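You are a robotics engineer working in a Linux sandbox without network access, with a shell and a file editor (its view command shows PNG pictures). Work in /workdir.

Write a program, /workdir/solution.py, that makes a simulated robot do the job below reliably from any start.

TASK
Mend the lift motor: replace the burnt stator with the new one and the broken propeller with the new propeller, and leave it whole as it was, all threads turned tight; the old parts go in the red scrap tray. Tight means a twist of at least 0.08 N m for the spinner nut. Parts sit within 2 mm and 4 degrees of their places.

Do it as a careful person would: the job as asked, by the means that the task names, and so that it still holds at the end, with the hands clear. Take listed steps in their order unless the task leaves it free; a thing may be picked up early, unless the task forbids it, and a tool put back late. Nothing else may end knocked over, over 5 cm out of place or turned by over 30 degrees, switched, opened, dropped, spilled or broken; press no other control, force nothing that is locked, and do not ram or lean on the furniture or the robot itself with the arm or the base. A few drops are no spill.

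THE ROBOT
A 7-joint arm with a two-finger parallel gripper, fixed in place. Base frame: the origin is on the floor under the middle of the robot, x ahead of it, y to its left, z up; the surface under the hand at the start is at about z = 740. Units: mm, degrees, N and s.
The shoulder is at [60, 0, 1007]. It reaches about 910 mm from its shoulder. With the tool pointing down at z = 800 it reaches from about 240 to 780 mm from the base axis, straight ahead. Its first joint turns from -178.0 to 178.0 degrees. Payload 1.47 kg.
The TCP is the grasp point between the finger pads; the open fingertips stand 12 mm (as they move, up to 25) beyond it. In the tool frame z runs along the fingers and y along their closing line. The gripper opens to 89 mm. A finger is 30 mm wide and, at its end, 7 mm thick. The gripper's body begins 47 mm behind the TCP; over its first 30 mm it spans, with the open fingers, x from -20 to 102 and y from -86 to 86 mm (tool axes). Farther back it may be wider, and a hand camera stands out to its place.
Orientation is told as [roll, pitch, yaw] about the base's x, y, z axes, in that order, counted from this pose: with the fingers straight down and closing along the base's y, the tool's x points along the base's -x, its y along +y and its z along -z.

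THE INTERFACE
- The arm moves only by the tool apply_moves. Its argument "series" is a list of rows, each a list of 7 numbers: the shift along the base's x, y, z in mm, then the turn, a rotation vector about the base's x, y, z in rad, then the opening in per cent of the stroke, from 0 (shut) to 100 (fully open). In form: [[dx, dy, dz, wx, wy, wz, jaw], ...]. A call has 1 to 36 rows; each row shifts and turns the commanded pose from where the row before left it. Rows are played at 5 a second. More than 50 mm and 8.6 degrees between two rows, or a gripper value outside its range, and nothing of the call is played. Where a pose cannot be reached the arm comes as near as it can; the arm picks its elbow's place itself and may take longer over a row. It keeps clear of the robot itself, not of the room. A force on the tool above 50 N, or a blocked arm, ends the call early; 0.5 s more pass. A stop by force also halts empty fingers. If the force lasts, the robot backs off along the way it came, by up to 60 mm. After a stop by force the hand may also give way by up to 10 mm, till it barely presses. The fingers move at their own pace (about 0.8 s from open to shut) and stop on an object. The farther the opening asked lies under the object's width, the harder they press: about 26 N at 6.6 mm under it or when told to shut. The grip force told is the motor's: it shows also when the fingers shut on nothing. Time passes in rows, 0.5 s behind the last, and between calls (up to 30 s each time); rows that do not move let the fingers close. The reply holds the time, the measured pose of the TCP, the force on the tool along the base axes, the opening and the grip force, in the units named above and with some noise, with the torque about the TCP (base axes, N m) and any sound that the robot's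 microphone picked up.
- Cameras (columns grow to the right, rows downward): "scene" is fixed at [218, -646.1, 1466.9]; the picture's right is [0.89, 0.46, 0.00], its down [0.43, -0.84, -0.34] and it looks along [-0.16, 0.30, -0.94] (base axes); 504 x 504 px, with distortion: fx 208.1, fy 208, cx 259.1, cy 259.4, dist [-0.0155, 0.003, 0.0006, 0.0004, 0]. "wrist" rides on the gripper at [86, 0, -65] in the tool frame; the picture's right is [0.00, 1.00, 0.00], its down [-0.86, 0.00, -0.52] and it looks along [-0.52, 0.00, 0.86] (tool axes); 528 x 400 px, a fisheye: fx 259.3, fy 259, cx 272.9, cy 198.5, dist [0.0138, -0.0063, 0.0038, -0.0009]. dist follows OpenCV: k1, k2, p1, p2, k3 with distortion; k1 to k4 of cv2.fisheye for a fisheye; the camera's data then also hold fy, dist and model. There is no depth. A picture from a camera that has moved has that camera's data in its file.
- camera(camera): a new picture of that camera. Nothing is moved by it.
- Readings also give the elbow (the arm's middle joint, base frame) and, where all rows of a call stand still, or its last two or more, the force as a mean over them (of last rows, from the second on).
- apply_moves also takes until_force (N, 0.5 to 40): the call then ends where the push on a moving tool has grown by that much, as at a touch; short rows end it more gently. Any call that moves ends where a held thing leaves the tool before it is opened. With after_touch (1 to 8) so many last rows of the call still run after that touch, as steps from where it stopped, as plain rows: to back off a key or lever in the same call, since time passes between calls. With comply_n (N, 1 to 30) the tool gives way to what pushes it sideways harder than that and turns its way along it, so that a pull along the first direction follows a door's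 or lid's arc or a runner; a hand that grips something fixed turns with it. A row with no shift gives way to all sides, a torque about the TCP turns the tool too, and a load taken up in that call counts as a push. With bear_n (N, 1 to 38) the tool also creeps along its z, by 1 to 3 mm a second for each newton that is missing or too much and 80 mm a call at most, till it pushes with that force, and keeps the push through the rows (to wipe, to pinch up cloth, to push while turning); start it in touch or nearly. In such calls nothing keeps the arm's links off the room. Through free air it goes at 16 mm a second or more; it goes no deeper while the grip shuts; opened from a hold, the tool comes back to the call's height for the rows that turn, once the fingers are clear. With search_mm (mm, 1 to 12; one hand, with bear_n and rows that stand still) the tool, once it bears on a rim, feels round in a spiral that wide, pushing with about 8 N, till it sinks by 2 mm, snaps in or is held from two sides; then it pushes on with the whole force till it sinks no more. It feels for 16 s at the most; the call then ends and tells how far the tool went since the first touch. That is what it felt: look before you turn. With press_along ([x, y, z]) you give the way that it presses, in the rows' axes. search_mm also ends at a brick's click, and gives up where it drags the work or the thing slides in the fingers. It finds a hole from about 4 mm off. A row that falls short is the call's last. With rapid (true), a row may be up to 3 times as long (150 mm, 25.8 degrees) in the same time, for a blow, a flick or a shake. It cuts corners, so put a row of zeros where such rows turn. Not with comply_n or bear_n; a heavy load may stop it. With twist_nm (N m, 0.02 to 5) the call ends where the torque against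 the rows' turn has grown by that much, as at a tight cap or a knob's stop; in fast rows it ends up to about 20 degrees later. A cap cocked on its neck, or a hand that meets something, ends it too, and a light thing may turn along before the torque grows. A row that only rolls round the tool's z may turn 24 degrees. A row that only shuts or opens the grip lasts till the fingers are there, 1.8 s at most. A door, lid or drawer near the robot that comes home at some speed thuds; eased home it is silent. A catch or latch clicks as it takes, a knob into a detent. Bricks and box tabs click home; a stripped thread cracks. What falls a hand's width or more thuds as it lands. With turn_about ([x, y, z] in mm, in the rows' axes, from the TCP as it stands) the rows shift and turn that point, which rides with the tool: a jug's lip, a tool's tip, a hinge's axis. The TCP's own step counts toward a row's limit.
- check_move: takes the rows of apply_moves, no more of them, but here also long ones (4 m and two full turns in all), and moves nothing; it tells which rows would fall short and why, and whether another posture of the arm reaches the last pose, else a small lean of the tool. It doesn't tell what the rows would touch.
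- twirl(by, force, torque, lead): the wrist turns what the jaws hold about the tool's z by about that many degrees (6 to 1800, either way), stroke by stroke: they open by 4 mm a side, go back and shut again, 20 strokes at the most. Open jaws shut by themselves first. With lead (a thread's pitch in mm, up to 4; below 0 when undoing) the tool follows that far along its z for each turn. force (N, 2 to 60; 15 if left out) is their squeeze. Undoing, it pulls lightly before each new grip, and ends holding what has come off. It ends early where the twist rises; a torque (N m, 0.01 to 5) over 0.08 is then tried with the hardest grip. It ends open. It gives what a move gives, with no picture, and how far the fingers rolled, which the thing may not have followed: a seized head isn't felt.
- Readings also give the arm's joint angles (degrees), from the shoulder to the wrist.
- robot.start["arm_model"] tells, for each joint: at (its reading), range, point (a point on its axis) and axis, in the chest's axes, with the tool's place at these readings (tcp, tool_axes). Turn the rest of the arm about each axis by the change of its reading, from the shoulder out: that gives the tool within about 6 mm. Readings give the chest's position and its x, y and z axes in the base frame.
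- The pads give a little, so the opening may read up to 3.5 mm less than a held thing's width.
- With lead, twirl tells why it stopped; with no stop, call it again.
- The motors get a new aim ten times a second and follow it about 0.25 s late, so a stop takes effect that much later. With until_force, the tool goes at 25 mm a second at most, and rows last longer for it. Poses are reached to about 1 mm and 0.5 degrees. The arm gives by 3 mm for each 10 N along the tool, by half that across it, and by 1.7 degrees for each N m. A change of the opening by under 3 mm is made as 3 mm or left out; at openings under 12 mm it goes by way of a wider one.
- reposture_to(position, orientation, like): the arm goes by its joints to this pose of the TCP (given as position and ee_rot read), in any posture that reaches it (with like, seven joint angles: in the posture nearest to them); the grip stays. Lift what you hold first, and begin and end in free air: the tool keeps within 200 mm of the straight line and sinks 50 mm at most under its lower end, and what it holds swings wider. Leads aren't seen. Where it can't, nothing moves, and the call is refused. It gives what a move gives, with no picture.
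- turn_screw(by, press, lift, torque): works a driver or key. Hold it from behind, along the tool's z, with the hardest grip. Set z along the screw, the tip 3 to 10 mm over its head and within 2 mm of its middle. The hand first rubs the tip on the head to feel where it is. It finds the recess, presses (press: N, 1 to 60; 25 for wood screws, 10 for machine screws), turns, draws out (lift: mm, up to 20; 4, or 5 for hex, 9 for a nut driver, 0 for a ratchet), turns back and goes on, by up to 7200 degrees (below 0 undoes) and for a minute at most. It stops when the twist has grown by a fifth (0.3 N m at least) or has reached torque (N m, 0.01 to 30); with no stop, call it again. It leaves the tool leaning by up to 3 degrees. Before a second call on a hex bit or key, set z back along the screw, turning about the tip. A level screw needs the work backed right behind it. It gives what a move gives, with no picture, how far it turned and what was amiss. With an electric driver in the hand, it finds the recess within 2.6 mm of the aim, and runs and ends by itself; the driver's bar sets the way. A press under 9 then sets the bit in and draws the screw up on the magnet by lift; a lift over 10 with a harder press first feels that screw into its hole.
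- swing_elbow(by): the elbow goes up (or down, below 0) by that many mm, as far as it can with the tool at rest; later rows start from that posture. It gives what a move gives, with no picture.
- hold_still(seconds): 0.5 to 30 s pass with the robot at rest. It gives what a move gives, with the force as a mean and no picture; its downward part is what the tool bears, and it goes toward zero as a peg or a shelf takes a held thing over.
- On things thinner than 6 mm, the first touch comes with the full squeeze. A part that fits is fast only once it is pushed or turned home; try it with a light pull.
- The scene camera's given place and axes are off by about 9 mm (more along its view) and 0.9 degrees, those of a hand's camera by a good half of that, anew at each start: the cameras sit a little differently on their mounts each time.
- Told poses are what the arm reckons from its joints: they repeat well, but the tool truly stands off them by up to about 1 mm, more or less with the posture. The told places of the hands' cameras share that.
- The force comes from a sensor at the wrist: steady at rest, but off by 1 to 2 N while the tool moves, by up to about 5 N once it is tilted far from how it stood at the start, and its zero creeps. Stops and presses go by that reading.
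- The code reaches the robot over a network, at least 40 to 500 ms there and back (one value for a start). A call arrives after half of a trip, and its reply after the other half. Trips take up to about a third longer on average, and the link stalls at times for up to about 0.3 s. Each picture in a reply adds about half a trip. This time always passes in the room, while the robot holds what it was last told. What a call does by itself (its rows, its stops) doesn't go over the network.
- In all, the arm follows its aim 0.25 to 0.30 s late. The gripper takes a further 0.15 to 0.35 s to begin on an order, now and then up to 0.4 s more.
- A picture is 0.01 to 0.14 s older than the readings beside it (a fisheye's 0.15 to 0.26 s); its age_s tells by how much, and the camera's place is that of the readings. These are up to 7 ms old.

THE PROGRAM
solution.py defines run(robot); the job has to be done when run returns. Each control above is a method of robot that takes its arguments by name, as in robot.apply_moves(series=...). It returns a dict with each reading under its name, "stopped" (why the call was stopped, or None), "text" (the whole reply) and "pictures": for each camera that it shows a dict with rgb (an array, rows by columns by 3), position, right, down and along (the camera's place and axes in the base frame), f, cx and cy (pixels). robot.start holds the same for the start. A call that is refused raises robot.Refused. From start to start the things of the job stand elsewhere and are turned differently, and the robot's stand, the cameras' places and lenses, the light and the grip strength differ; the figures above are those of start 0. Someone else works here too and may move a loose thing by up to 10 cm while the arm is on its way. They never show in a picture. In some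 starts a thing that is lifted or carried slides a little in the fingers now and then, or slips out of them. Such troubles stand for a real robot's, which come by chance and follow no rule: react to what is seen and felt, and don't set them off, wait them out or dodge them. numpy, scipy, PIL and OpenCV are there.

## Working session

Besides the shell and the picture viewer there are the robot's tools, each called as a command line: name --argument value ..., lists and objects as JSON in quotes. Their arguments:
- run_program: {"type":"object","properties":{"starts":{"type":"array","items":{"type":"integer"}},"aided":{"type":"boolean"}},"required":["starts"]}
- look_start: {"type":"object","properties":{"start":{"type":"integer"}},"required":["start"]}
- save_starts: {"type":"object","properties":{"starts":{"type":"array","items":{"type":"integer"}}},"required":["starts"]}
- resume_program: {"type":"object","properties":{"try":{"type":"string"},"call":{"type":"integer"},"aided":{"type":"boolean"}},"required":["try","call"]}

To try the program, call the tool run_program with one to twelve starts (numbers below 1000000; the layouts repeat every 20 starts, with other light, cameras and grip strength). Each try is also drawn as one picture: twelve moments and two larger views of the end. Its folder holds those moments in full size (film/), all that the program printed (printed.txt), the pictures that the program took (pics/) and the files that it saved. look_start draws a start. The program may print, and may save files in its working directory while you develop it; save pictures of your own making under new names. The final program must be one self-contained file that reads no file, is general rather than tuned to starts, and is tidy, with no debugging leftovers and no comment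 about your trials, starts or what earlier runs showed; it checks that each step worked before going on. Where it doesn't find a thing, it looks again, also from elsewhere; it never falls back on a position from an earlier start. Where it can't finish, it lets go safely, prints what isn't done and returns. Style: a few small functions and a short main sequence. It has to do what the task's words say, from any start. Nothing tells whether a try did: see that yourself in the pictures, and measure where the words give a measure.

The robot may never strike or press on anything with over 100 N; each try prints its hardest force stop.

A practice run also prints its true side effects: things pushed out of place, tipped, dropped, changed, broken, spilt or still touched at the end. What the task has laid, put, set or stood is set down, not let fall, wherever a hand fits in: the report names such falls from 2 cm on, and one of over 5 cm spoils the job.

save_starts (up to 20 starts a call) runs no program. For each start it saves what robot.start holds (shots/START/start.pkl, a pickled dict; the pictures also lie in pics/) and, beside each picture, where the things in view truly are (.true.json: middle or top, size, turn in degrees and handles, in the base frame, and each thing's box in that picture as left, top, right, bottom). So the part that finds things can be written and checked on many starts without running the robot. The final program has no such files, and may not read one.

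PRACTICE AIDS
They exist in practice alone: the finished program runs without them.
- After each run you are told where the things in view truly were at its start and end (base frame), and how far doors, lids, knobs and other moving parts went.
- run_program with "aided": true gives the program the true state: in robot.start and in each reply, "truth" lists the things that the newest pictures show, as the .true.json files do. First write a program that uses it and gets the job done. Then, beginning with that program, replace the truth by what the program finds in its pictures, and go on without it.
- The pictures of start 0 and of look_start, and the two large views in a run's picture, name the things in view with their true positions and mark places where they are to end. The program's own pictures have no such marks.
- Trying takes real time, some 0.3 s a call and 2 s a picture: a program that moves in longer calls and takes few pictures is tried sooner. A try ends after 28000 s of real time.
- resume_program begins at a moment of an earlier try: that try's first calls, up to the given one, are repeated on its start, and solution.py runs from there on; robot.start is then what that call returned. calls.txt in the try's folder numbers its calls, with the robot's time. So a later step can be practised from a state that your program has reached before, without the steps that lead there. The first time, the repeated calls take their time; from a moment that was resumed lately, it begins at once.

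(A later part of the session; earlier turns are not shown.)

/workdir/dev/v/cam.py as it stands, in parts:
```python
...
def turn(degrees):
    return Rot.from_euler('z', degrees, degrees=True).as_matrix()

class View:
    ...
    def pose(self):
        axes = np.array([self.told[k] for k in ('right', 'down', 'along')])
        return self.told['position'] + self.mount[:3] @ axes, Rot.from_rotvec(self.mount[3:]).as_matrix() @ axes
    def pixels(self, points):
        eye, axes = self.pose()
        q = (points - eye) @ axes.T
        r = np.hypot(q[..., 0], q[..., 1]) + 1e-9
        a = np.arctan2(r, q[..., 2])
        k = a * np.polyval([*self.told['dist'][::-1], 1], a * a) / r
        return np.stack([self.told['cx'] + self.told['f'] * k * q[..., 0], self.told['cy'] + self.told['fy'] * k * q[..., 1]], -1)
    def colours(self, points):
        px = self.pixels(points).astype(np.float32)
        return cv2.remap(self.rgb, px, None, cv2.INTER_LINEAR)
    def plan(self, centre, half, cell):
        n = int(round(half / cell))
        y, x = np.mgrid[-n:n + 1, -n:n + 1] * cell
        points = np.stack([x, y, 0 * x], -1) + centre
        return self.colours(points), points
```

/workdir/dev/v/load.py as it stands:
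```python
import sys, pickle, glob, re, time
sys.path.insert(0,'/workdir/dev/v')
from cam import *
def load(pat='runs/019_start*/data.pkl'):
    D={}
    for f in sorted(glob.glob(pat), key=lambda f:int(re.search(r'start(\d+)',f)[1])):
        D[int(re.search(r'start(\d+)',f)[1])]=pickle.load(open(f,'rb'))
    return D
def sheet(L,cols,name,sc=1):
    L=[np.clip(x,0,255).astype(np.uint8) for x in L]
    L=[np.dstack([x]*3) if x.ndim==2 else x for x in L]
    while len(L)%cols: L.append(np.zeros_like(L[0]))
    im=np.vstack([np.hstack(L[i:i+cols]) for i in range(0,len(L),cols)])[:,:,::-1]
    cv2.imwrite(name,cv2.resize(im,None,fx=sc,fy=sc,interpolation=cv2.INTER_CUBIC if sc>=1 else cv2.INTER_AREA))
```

View /workdir/view/a.png

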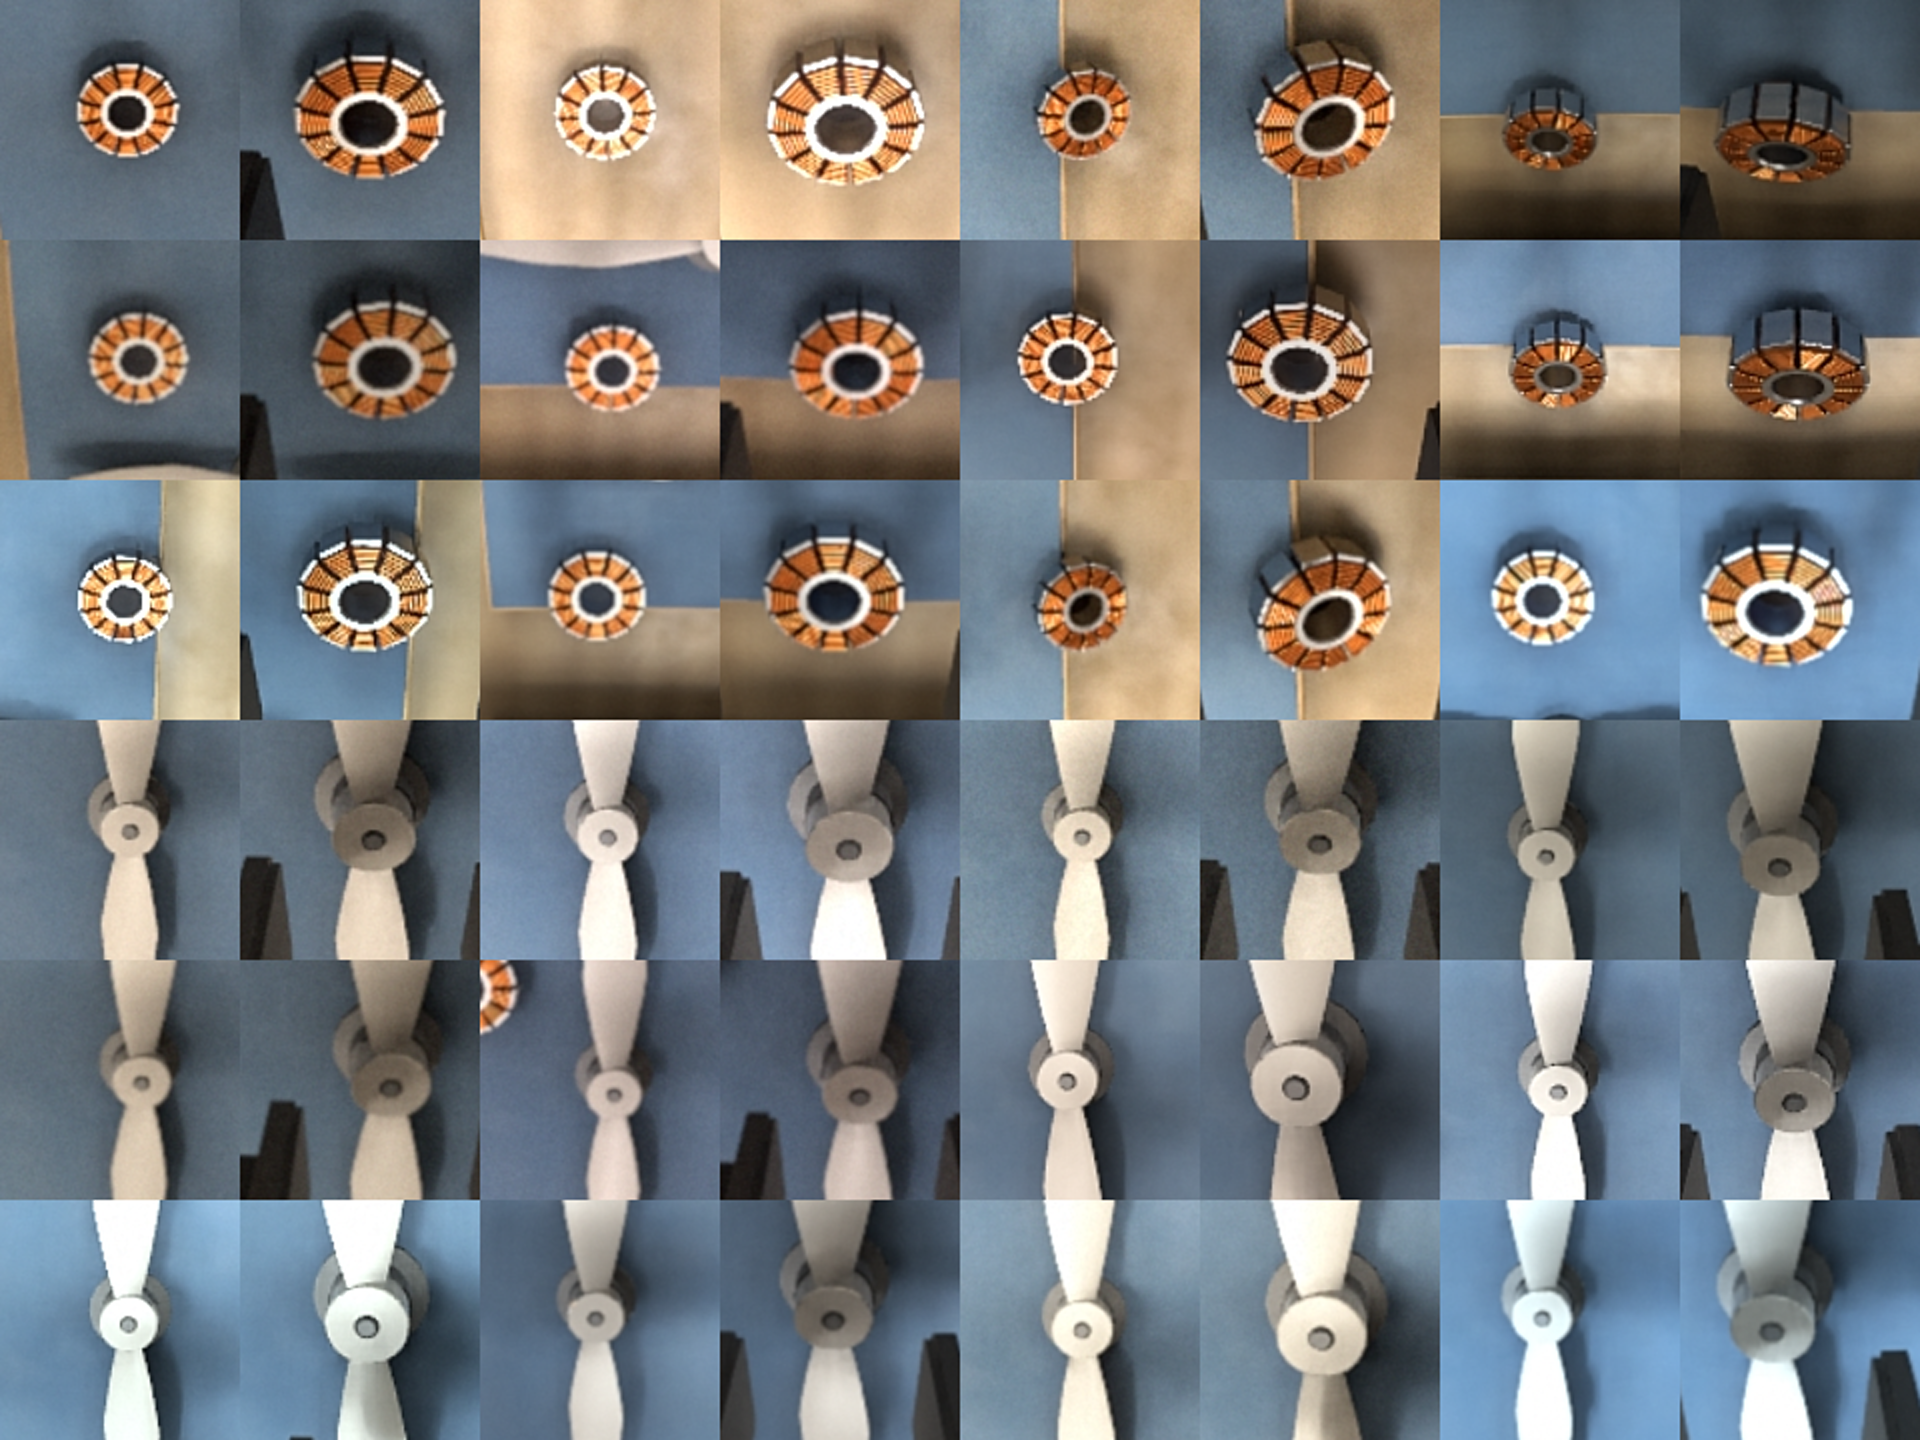

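```bash
cd /workdir && cat > dev/v/det.py <<'EOF'
from cam import *
def edges(rgb, cell, blur=0.5, soft=0.06):
    log = cv2.GaussianBlur(np.log(rgb + 25), (0, 0), max(0.6, blur / cell))
    gy, gx = np.gradient(log, axis=(0, 1))
    g = ((gx + 1j * gy) ** 2).sum(-1) / min(cell,1.0) ** 2
    return g / (abs(g) + soft ** 2)
def outline(discs, eye, centre, cell, n):
    """signed distance (mm, + inside) to the outline of a stack of discs (radius, depth)"""
    y, x = np.mgrid[-n:n + 1, -n:n + 1] * cell
    d = np.full(x.shape, -99.0)
    for (r0, h0), (r1, h1) in zip(discs, discs[1:] or discs):
        for t in np.linspace(0, 1, 7):
            r, h = r0 + t * (r1 - r0), h0 + t * (h1 - h0)
            k = (eye[2] - centre[2]) / (eye[2] - centre[2] + h)
            cx, cy = (centre[:2] - eye[:2]) * (k - 1)
            d = np.maximum(d, r * k - np.hypot(x - cx, y - cy))
    return d
def edge_kernel(shapes, eye, centre, cell, n, width=0.6):
    k = 0
    for discs in shapes:
        d = outline(discs, eye, centre, cell, n)
        gy, gx = np.gradient(d / cell)
        w = np.exp(-0.5 * (d / max(width, 0.7*cell)) ** 2)
        k = k + w / w.sum() * (gx + 1j * gy) ** 2 / len(shapes)
    return k
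def match(g, k):
    f = lambda a, b: cv2.filter2D(np.float32(a), -1, np.float32(b), borderType=cv2.BORDER_CONSTANT)
    return f(g.real, k.real) + f(g.imag, k.imag)
def peak(score, points):
    j, i = np.unravel_index(np.argmax(score[1:-1,1:-1]), score[1:-1,1:-1].shape); j+=1; i+=1
    cell = points[0,1,0]-points[0,0,0]
    sub = lambda a,b,c: 0.5*(a-c)/min(a-2*b+c,-1e-9)
    return score[j,i], points[j,i] + cell*np.array([sub(*score[j,i-1:i+2]), sub(*score[j-1:j+2,i]), 0])
def fit(view, shapes, guess, half, cell=0.4, size=26, **kw):
    rgb, pts = view.plan(guess, half+size, cell)
    n=int(size/cell)
    sc = match(edges(rgb, cell, **kw), edge_kernel(shapes, view.pose()[0], guess, cell, n))
    return peak(sc[n:-n,n:-n], pts[n:-n,n:-n])
def calibrate(views, shapes, guess, mount, rounds=3, half=12):
    for it in range(rounds):
        found = [fit(v, shapes, guess, half) for v in views]
        seen = [v.pixels(f[1]) for v, f in zip(views, found)]
        def res(x):
            mount[:] = x[2:]
            c = np.array([*x[:2], guess[2]])
            return np.concatenate([(v.pixels(c) - s) / 0.5 for v, s in zip(views, seen)] + [x[2:5] / 3.0, x[5:] / np.radians(0.35)])
        sol = least_squares(res, np.r_[guess[:2], mount], x_scale=[1,1,1,1,1,.003,.003,.003]); r = res(sol.x)
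        guess = np.array([*sol.x[:2], guess[2]]); half=3
    return guess, r[:-6].reshape(-1,2)*0.5, [f[0] for f in found]
EOF
cat > dev/v/t_cal.py <<'EOF'
from load import *
from det import *
np.set_printoptions(precision=2,suppress=True,linewidth=200)
D=load()
NUT=[[(10.3,11),(10.3,-1),(9.3,-5),(7.2,-9),(4,-12.5),(0.5,-14)]]
L=[]
for s,d in D.items():
    mount=np.zeros(6); V=[View(d[k][1],mount) for k in range(1,7)]
    t=np.array(d[1][3]['spinner nut']['centre'],float); t[2]=831
    c,r,sc=calibrate(V,NUT,t,mount)
    print(s,c-t,mount[:3],np.degrees(mount[3:]),'rms',np.sqrt((r**2).mean()).round(2),np.array(sc))
    if s in (0,4,13):
      for v in V:
        rgb,pts=v.plan(c,30,0.2); dd=outline(NUT[0],v.pose()[0],c,0.2,150)
        rgb=rgb*1.5; rgb[abs(dd)<0.1]=(0,255,0); L.append(rgb)
sheet(L,6,'view/a.png',1)
EOF
python3 dev/v/t_cal.py
```

```text
0 [ 0.91 -0.35  0.  ] [-3.61  3.67  8.68] [ 0.47 -0.19 -0.18] rms 0.27 [0.75 0.91 0.91 0.91 0.9  0.89]
1 [-0.45 -0.08  0.  ] [-1.87  1.17 10.83] [ 0.4  -0.13 -0.1 ] rms 0.39 [0.79 0.88 0.87 0.92 0.92 0.9 ]
2 [ 0.2  -0.28  0.  ] [0.5  2.45 5.43] [0.3  0.2  0.13] rms 0.24 [0.75 0.9  0.88 0.9  0.91 0.89]
3 [0.3  0.27 0.  ] [ 5.15 -2.87  1.65] [-0.1   0.04  0.15] rms 0.25 [0.79 0.91 0.91 0.92 0.93 0.89]
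4 [ 0.18 -0.96  0.  ] [-6.31  1.58  2.2 ] [ 0.15  0.16 -0.06] rms 0.13 [0.76 0.9  0.91 0.91 0.89 0.88]
7 [-1.2 -0.8  0. ] [-3.39 -0.58 -6.75] [-0.36 -0.02 -0.09] rms 0.3 [0.78 0.87 0.91 0.91 0.91 0.84]
8 [ 0.04 -0.6   0.  ] [6.53 1.16 3.87] [0.13 0.15 0.22] rms 0.24 [0.82 0.9  0.84 0.92 0.92 0.89]
11 [0.1  1.11 0.  ] [ 1.37 -1.71  2.48] [ 0.11 -0.18 -0.05] rms 0.37 [0.79 0.9  0.91 0.93 0.91 0.9 ]
13 [ 0.3 -0.8  0. ] [-1.4   3.05 -4.48] [-0.05 -0.02 -0.04] rms 0.18 [0.8  0.89 0.9  0.91 0.9  0.88]
14 [0.08 0.5  0.  ] [ 1.95  3.66 -0.41] [ 0.1  -0.01  0.06] rms 0.28 [0.8  0.9  0.91 0.91 0.89 0.87]
15 [ 0.29 -0.51  0.  ] [-0.14 -0.91  0.58] [ 0.02 -0.05 -0.04] rms 0.15 [0.76 0.89 0.91 0.92 0.92 0.9 ]
19 [ 0.79 -0.54  0.  ] [5.48 0.9  8.11] [ 0.39 -0.56 -0.19] rms 0.34 [0.77 0.9  0.91 0.94 0.93 0.88]
```

View /workdir/view/a.png

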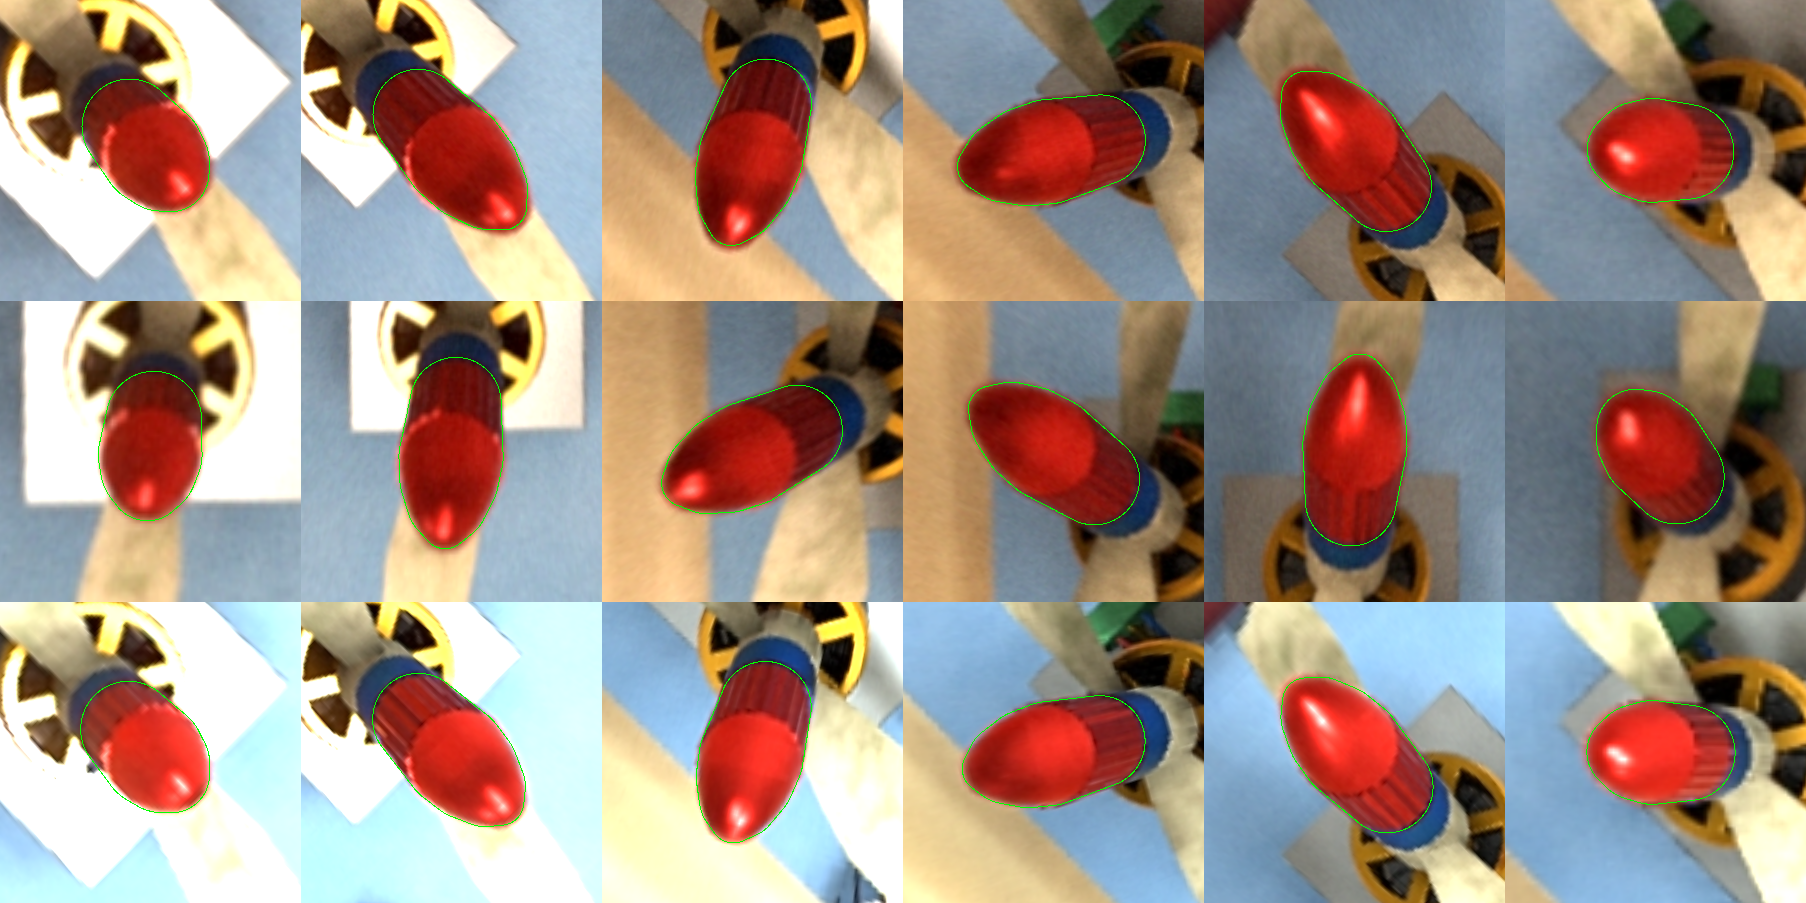

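```bash
cd /workdir && sed -i 's|x\[2:5\] / 3.0, x\[5:\] / np.radians(0.35)|x[2:5] / 4.0, x[5:] / np.radians(0.4)|' dev/v/det.py && cat > dev/v/t_cal2.py <<'EOF'
from load import *
from det import *
np.set_printoptions(precision=2,suppress=True,linewidth=200)
D=load()
NUT=[[(10.3,11),(10.3,-1),(9.3,-5),(7.2,-9),(4,-12.5),(0.5,-14)]]
L=[]; M={}
for s,d in D.items():
    mount=np.zeros(6); V=[View(d[k][1],mount) for k in range(0,7)]
    t=np.array(d[1][3]['spinner nut']['centre'],float); t[2]=831
    c,r,sc=calibrate(V,NUT,t,mount,half=14); M[s]=(mount.copy(),c)
    print(s,c-t,mount[:3],np.degrees(mount[3:]),'rms',np.sqrt((r**2).mean()).round(2),np.array(sc))
    for name,ks,shapes in (('new propeller',(7,8),[[(3,0)],[(11,0)]]),('new stator',(9,10),[[(6.7,0)],[(9.3,0)],[(19.7,0)]])):
        tr=d[ks[0]][3][name]; g=np.array([*tr['centre'][:2],tr['foot_top_z'][1] if not tr['tilt'] else tr['centre'][2]+6.5])
        f=[fit(View(d[k][1],mount),shapes,g,8) for k in (0,)+ks]
        print('     ',name,tr['tilt'],[(round(float(a),2),np.round(b-g,1)[:2].tolist()) for a,b in f])
        if s in (0,1,2,4,13,19):
            for k,ff in zip(ks,f[1:]):
                v=View(d[k][1],mount); rgb,pts=v.plan(ff[1],30,0.2)
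                for sh in shapes: rgb[abs(outline(sh,v.pose()[0],ff[1],0.2,150))<0.1]=(0,255,0)
                L.append(rgb)
pickle.dump(M,open('dev/v/mounts.pkl','wb'))
sheet(L,8,'view/a.png',0.8)
EOF
python3 dev/v/t_cal2.py
```

```text
0 [ 0.91 -0.34  0.  ] [-3.73  3.82  9.26] [ 0.45 -0.2   0.12] rms 0.25 [0.6  0.75 0.91 0.9  0.9  0.9  0.88]
      new propeller 0 [(0.75, [-0.4, -0.5]), (0.78, [-0.1, -0.0]), (0.71, [0.3, -0.0])]
      new stator 0 [(0.71, [0.5, 0.6]), (0.81, [0.2, -0.0]), (0.79, [1.5, 0.1])]
1 [-0.47 -0.11  0.  ] [-1.91  1.42 11.71] [ 0.35 -0.16 -0.06] rms 0.33 [0.51 0.79 0.89 0.89 0.92 0.92 0.9 ]
      new propeller 0 [(0.61, [1.8, 1.1]), (0.78, [-0.1, -0.9]), (0.75, [0.1, -0.8])]
      new stator 0 [(0.67, [-0.1, -1.6]), (0.63, [-0.9, -1.1]), (0.65, [-0.3, -1.0])]
2 [ 0.21 -0.28  0.  ] [0.67 3.04 5.64] [ 0.04  0.24 -0.05] rms 0.29 [0.49 0.74 0.9  0.88 0.9  0.9  0.89]
      new propeller 0 [(0.64, [-3.1, -4.0]), (0.77, [0.8, -0.5]), (0.7, [0.7, -0.1])]
      new stator 19 [(0.56, [-2.8, 0.9]), (0.66, [-1.4, 1.1]), (0.59, [-1.0, 1.7])]
3 [0.37 0.29 0.  ] [ 5.23 -2.93  1.41] [-0.13  0.18  0.61] rms 0.32 [0.48 0.79 0.91 0.91 0.93 0.93 0.89]
      new propeller 0 [(0.77, [1.3, -0.0]), (0.78, [0.9, 1.0]), (0.75, [0.7, 0.8])]
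      new stator 24 [(0.3, [-6.0, -5.4]), (0.22, [3.3, 2.2]), (0.2, [-7.2, -6.9])]
4 [ 0.15 -0.93  0.  ] [-6.4   2.03  1.26] [-0.09  0.24  0.43] rms 0.38 [0.49 0.77 0.91 0.91 0.91 0.9  0.88]
      new propeller 0 [(0.67, [1.1, -1.0]), (0.77, [0.2, -0.2]), (0.73, [0.6, -0.8])]
      new stator 0 [(0.77, [0.3, -1.2]), (0.8, [0.9, -1.4]), (0.82, [0.4, -1.2])]
7 [-1.14 -0.74  0.  ] [-3.03  0.16 -9.01] [-0.86 -0.   -0.96] rms 0.5 [0.42 0.8  0.88 0.91 0.92 0.92 0.85]
      new propeller 0 [(0.68, [-8.3, -3.7]), (0.8, [-1.0, -2.3]), (0.77, [-0.9, -1.3])]
      new stator 0 [(0.44, [-12.2, -7.0]), (0.79, [-3.9, -1.2]), (0.79, [-2.9, -1.8])]
8 [ 0.03 -0.63  0.  ] [6.45 0.96 4.01] [0.2  0.22 0.74] rms 0.26 [0.56 0.82 0.9  0.84 0.92 0.92 0.88]
      new propeller 0 [(0.77, [0.1, -0.4]), (0.76, [-0.8, 0.7]), (0.76, [-1.0, 0.3])]
      new stator 0 [(0.75, [0.8, -1.6]), (0.74, [-0.3, -0.7]), (0.73, [-1.0, -0.6])]
11 [0.09 1.13 0.  ] [ 1.32 -1.86  2.24] [ 0.15 -0.11  0.37] rms 0.4 [0.64 0.79 0.9  0.9  0.93 0.91 0.9 ]
      new propeller 0 [(0.62, [0.8, 1.5]), (0.75, [-0.7, 0.3]), (0.7, [-0.1, 0.7])]
      new stator 21 [(0.22, [-2.3, 1.6]), (0.36, [2.7, 3.0]), (0.23, [2.8, 2.9])]
13 [ 0.3  -0.82  0.  ] [-1.44  2.75 -4.81] [0.05 0.04 0.4 ] rms 0.24 [0.61 0.8  0.89 0.9  0.91 0.9  0.88]
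      new propeller 0 [(0.52, [-2.2, -0.9]), (0.76, [-1.0, 0.4]), (0.77, [-0.7, 1.1])]
      new stator 0 [(0.67, [-0.9, -3.1]), (0.7, [0.1, -1.0]), (0.73, [-0.7, -1.6])]
14 [0.05 0.49 0.  ] [ 1.87  3.51 -0.71] [0.14 0.03 0.6 ] rms 0.35 [0.54 0.8  0.9  0.91 0.91 0.9  0.86]
      new propeller 0 [(0.63, [0.2, 0.8]), (0.81, [-0.0, 0.7]), (0.71, [0.2, 0.7])]
      new stator 0 [(0.59, [-0.2, -0.3]), (0.78, [0.2, -0.4]), (0.77, [-0.0, -0.4])]
15 [ 0.31 -0.46  0.  ] [-0.18 -0.79  0.43] [-0.05 -0.05 -0.05] rms 0.17 [0.52 0.76 0.89 0.91 0.92 0.93 0.9 ]
      new propeller 0 [(0.61, [-0.9, -1.0]), (0.79, [-0.4, 0.2]), (0.78, [-0.7, 0.2])]
      new stator 20 [(0.5, [-0.7, 0.0]), (0.64, [-1.1, 1.2]), (0.57, [-0.6, 1.6])]
19 [ 0.81 -0.53  0.  ] [5.53 1.83 8.36] [-0.01 -0.57 -0.43] rms 0.38 [0.59 0.77 0.91 0.91 0.93 0.92 0.88]
      new propeller 0 [(0.58, [-2.2, -2.5]), (0.77, [1.1, -1.3]), (0.72, [1.1, 0.4])]
      new stator 0 [(0.78, [-3.8, -1.9]), (0.75, [-0.9, -0.6]), (0.75, [-0.4, 0.1])]
```

View /workdir/view/a.png

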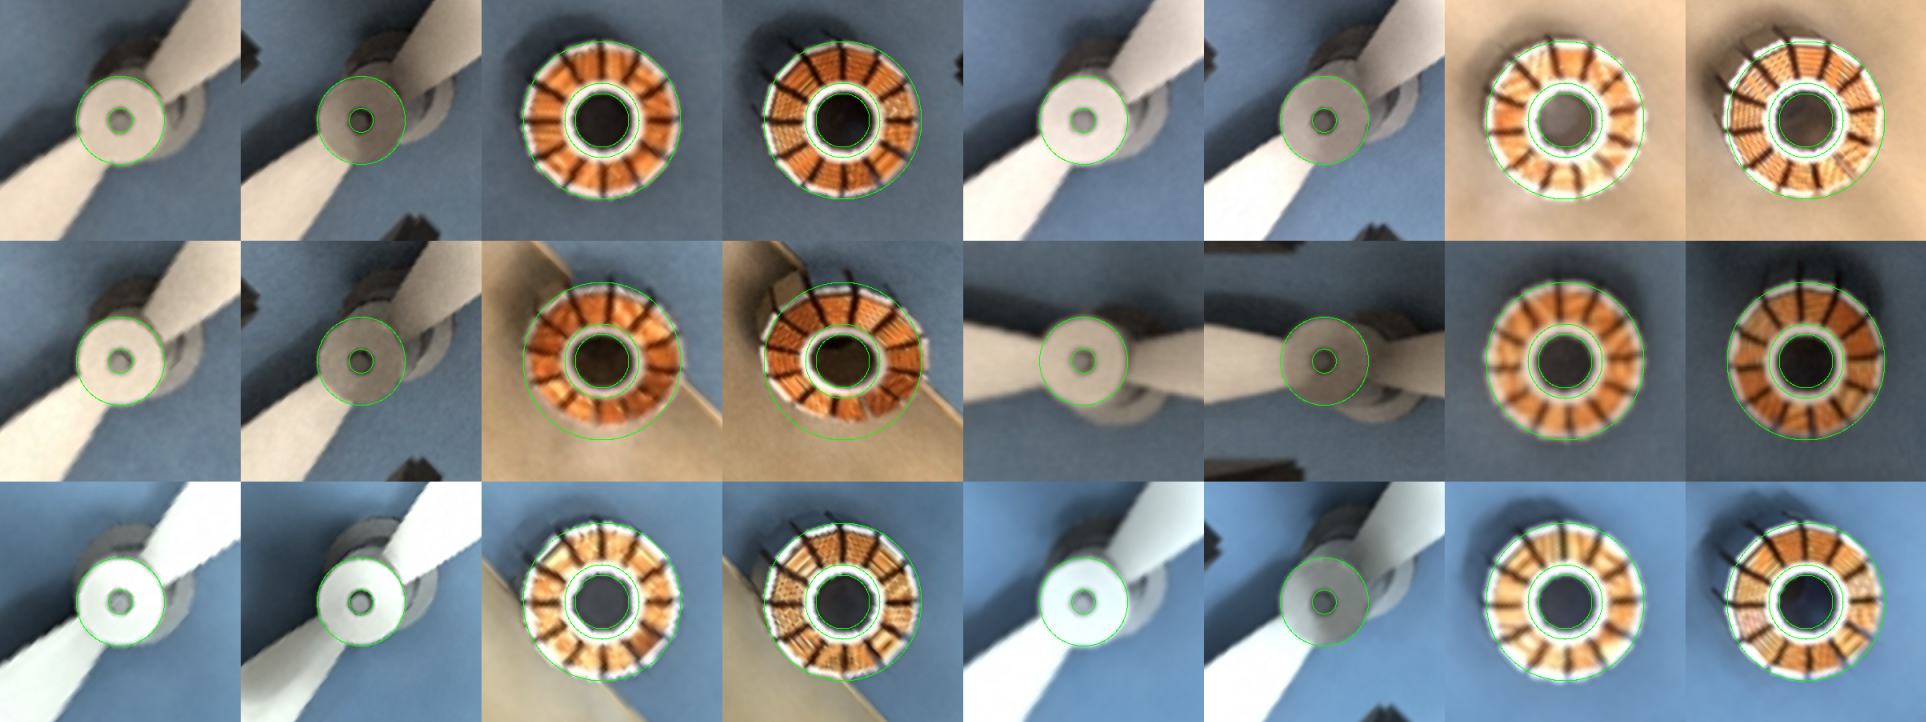

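```bash
cd /workdir && cat > dev/v/t_col.py <<'EOF'
from load import *
from det import *
np.set_printoptions(precision=2,suppress=True,linewidth=200)
D=load(); M=pickle.load(open('dev/v/mounts.pkl','rb'))
def hsv(c):
    h=cv2.cvtColor(np.float32(c).reshape(1,-1,3)/255,cv2.COLOR_RGB2HSV)[0]; h[:,0]=(h[:,0]+30)%360-30; return h
def ring(c,r0,r1,a0=0,a1=360):
    r,a=np.meshgrid(np.linspace(r0,r1,8),np.radians(np.linspace(a0,a1,40))); return c+np.stack([r*np.cos(a),r*np.sin(a),0*r],-1)
out={}
for s,d in D.items():
    mount,c=M[s]; yaw=d[1][3]['spinner nut']['yaw']+90
    at=lambda u,v,z: np.array([*(c+turn(yaw)@[u,v,0])[:2],z])
    v0=View(d[0][1],mount); board=np.median(v0.colours(ring(at(110,-30,749),0,25)).reshape(-1,3),0)
    gain=np.array([118,143,170])/board; gain/=gain.mean()
    def add(name,v,p): out.setdefault(name,[]).append(np.percentile(hsv(v.colours(p)*gain),[20,50,80],axis=0))
    add('board',v0,ring(at(110,-30,749),0,25)); add('table',v0,ring(at(-200,-30,740),0,25))
    add('gold',v0,ring(at(0,0,801),21,23)); add('nut',v0,ring(at(0,0,835),0,8))
    add('old',v0,ring(at(-8,60,807),0,6))
    for k in (0,9,10):
        t=d[9][3]['new stator']; add('copper%d'%k,View(d[k][1],mount),ring(np.array([*t['centre'][:2],t['centre'][2]+7]),11,16))
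        add('near stator %d'%k,View(d[k][1],mount),ring(np.array([*t['centre'][:2],t['centre'][2]+7]),28,34))
    for k in (0,7,8):
        t=d[7][3]['new propeller']; add('hub%d'%k,View(d[k][1],mount),ring(np.array([*t['centre'][:2],772]),5,9))
    add('boardshadow',View(d[8][1],mount),ring(np.array([*t['centre'][:2],749]),25,30,yaw+60,yaw+120))
    add('collar side',View(d[4][1],mount),ring(at(0,0,816),11,11,yaw+10,yaw+50))
    add('gold low',View(d[4][1],mount),ring(at(0,0,801),21,23,yaw+10,yaw+50))
for k,v in out.items():
    v=np.array(v); print('%-15s'%k,'H',v[:,0,0].min().round(),np.median(v[:,1,0]).round(),v[:,2,0].max().round(),' S',v[:,0,1].min().round(2),np.median(v[:,1,1]).round(2),v[:,2,1].max().round(2),' V',v[:,0,2].min().round(2),np.median(v[:,1,2]).round(2),v[:,2,2].max().round(2), '  S med', v[:,1,1])
EOF
python3 dev/v/t_col.py
```

```text
board           H 210.0 211.0 212.0  S 0.3 0.31 0.31  V 0.52 0.72 0.84   S med [0.31 0.3  0.3  0.31 0.31 0.31 0.31 0.31 0.31 0.3  0.31 0.3 ]
table           H 32.0 33.0 34.0  S 0.35 0.37 0.42  V 0.56 0.72 0.97   S med [0.41 0.37 0.37 0.41 0.39 0.41 0.39 0.37 0.36 0.37 0.37 0.37]
gold            H 29.0 42.0 53.0  S 0.05 0.33 0.67  V 0.51 0.83 1.04   S med [0.4  0.32 0.28 0.5  0.29 0.34 0.46 0.35 0.31 0.25 0.28 0.34]
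nut             H 3.0 4.0 8.0  S 0.64 0.83 0.93  V 0.4 0.58 0.86   S med [0.87 0.85 0.81 0.89 0.83 0.83 0.87 0.82 0.82 0.78 0.83 0.8 ]
old             H 35.0 37.0 40.0  S 0.26 0.28 0.34  V 0.62 0.82 1.01   S med [0.3  0.28 0.28 0.32 0.29 0.33 0.29 0.28 0.27 0.28 0.27 0.3 ]
copper0         H 19.0 23.0 32.0  S 0.12 0.6 0.81  V 0.34 0.61 1.03   S med [0.7  0.62 0.64 0.51 0.63 0.41 0.73 0.51 0.39 0.59 0.72 0.49]
near stator 0   H 30.0 34.0 214.0  S 0.24 0.32 0.43  V 0.39 0.65 0.95   S med [0.29 0.32 0.31 0.39 0.29 0.39 0.32 0.33 0.28 0.32 0.33 0.29]
copper9         H 21.0 25.0 36.0  S 0.29 0.64 0.87  V 0.31 0.76 1.08   S med [0.71 0.5  0.74 0.72 0.59 0.55 0.65 0.72 0.55 0.63 0.73 0.56]
near stator 9   H 30.0 210.0 214.0  S 0.26 0.29 0.4  V 0.33 0.6 0.88   S med [0.28 0.29 0.3  0.31 0.29 0.29 0.29 0.29 0.3  0.31 0.28 0.28]
copper10        H 21.0 24.0 32.0  S 0.11 0.67 0.84  V 0.28 0.66 1.0   S med [0.71 0.55 0.73 0.66 0.66 0.67 0.64 0.72 0.6  0.71 0.71 0.64]
near stator 10  H 31.0 34.0 215.0  S 0.26 0.31 0.49  V 0.18 0.5 0.89   S med [0.28 0.33 0.32 0.35 0.3  0.31 0.31 0.35 0.31 0.32 0.3  0.29]
hub0            H 1.0 28.0 227.0  S 0.01 0.05 0.26  V 0.5 0.97 1.1   S med [0.03 0.01 0.06 0.07 0.02 0.1  0.03 0.05 0.07 0.02 0.07 0.14]
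hub7            H 1.0 30.0 150.0  S 0.02 0.1 0.14  V 0.68 0.9 1.06   S med [0.12 0.1  0.09 0.12 0.1  0.13 0.08 0.1  0.07 0.09 0.03 0.12]
hub8            H 12.0 30.0 37.0  S 0.05 0.15 0.19  V 0.38 0.5 1.03   S med [0.17 0.15 0.13 0.17 0.14 0.18 0.09 0.16 0.07 0.15 0.08 0.15]
boardshadow     H 210.0 212.0 215.0  S 0.26 0.29 0.31  V 0.4 0.51 0.69   S med [0.27 0.29 0.3  0.28 0.29 0.27 0.29 0.28 0.31 0.3  0.29 0.28]
collar side     H 214.0 216.0 219.0  S 0.73 0.8 0.87  V 0.22 0.28 0.39   S med [0.81 0.81 0.78 0.85 0.8  0.78 0.81 0.82 0.8  0.8  0.8  0.8 ]
gold low        H 28.0 34.0 36.0  S 0.76 0.87 0.95  V 0.27 0.4 0.53   S med [0.91 0.84 0.88 0.91 0.92 0.9  0.89 0.83 0.86 0.85 0.85 0.82]
```

```bash
cd /workdir && cat > dev/v/t_plan.py <<'EOF'
from load import *
from det import *
import json
D=load(); M=pickle.load(open('dev/v/mounts.pkl','rb'))
def strip(v,c,yaw,hx=110,hy=22,cell=0.25):
    y,x=np.mgrid[-hy:hy:cell,-hx:hx:cell]; p=c+np.stack([x,y,0*x],-1)@turn(yaw).T
    im=v.colours(p)*1.2
    im[(abs(x%10)<0.1)&(abs(y%5)<0.1)]=(255,0,0); im[abs(y)<0.1]=(0,255,0); return im
L=[]
for s in (1,11):
    d=D[s]; mount,c=M[s]
    for k in (0,1,5): L.append(strip(View(d[k][1],mount),np.array([*c[:2],806.5]),53))
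    t=d[7][3]['new propeller']['centre']
    for k in (0,7,8):
        v=View(d[k][1],mount); h=fit(v,[[(3,0)],[(11,0)]],np.array([*t[:2],772.]),8)[1]
        L.append(strip(v,np.array([*h[:2],766.5]),135))
L=[L[i//2+6*(i%2)] for i in range(12)]
sheet(L,2,'view/a.png',1)
EOF
python3 dev/v/t_plan.py
```

```text
(no output)
```

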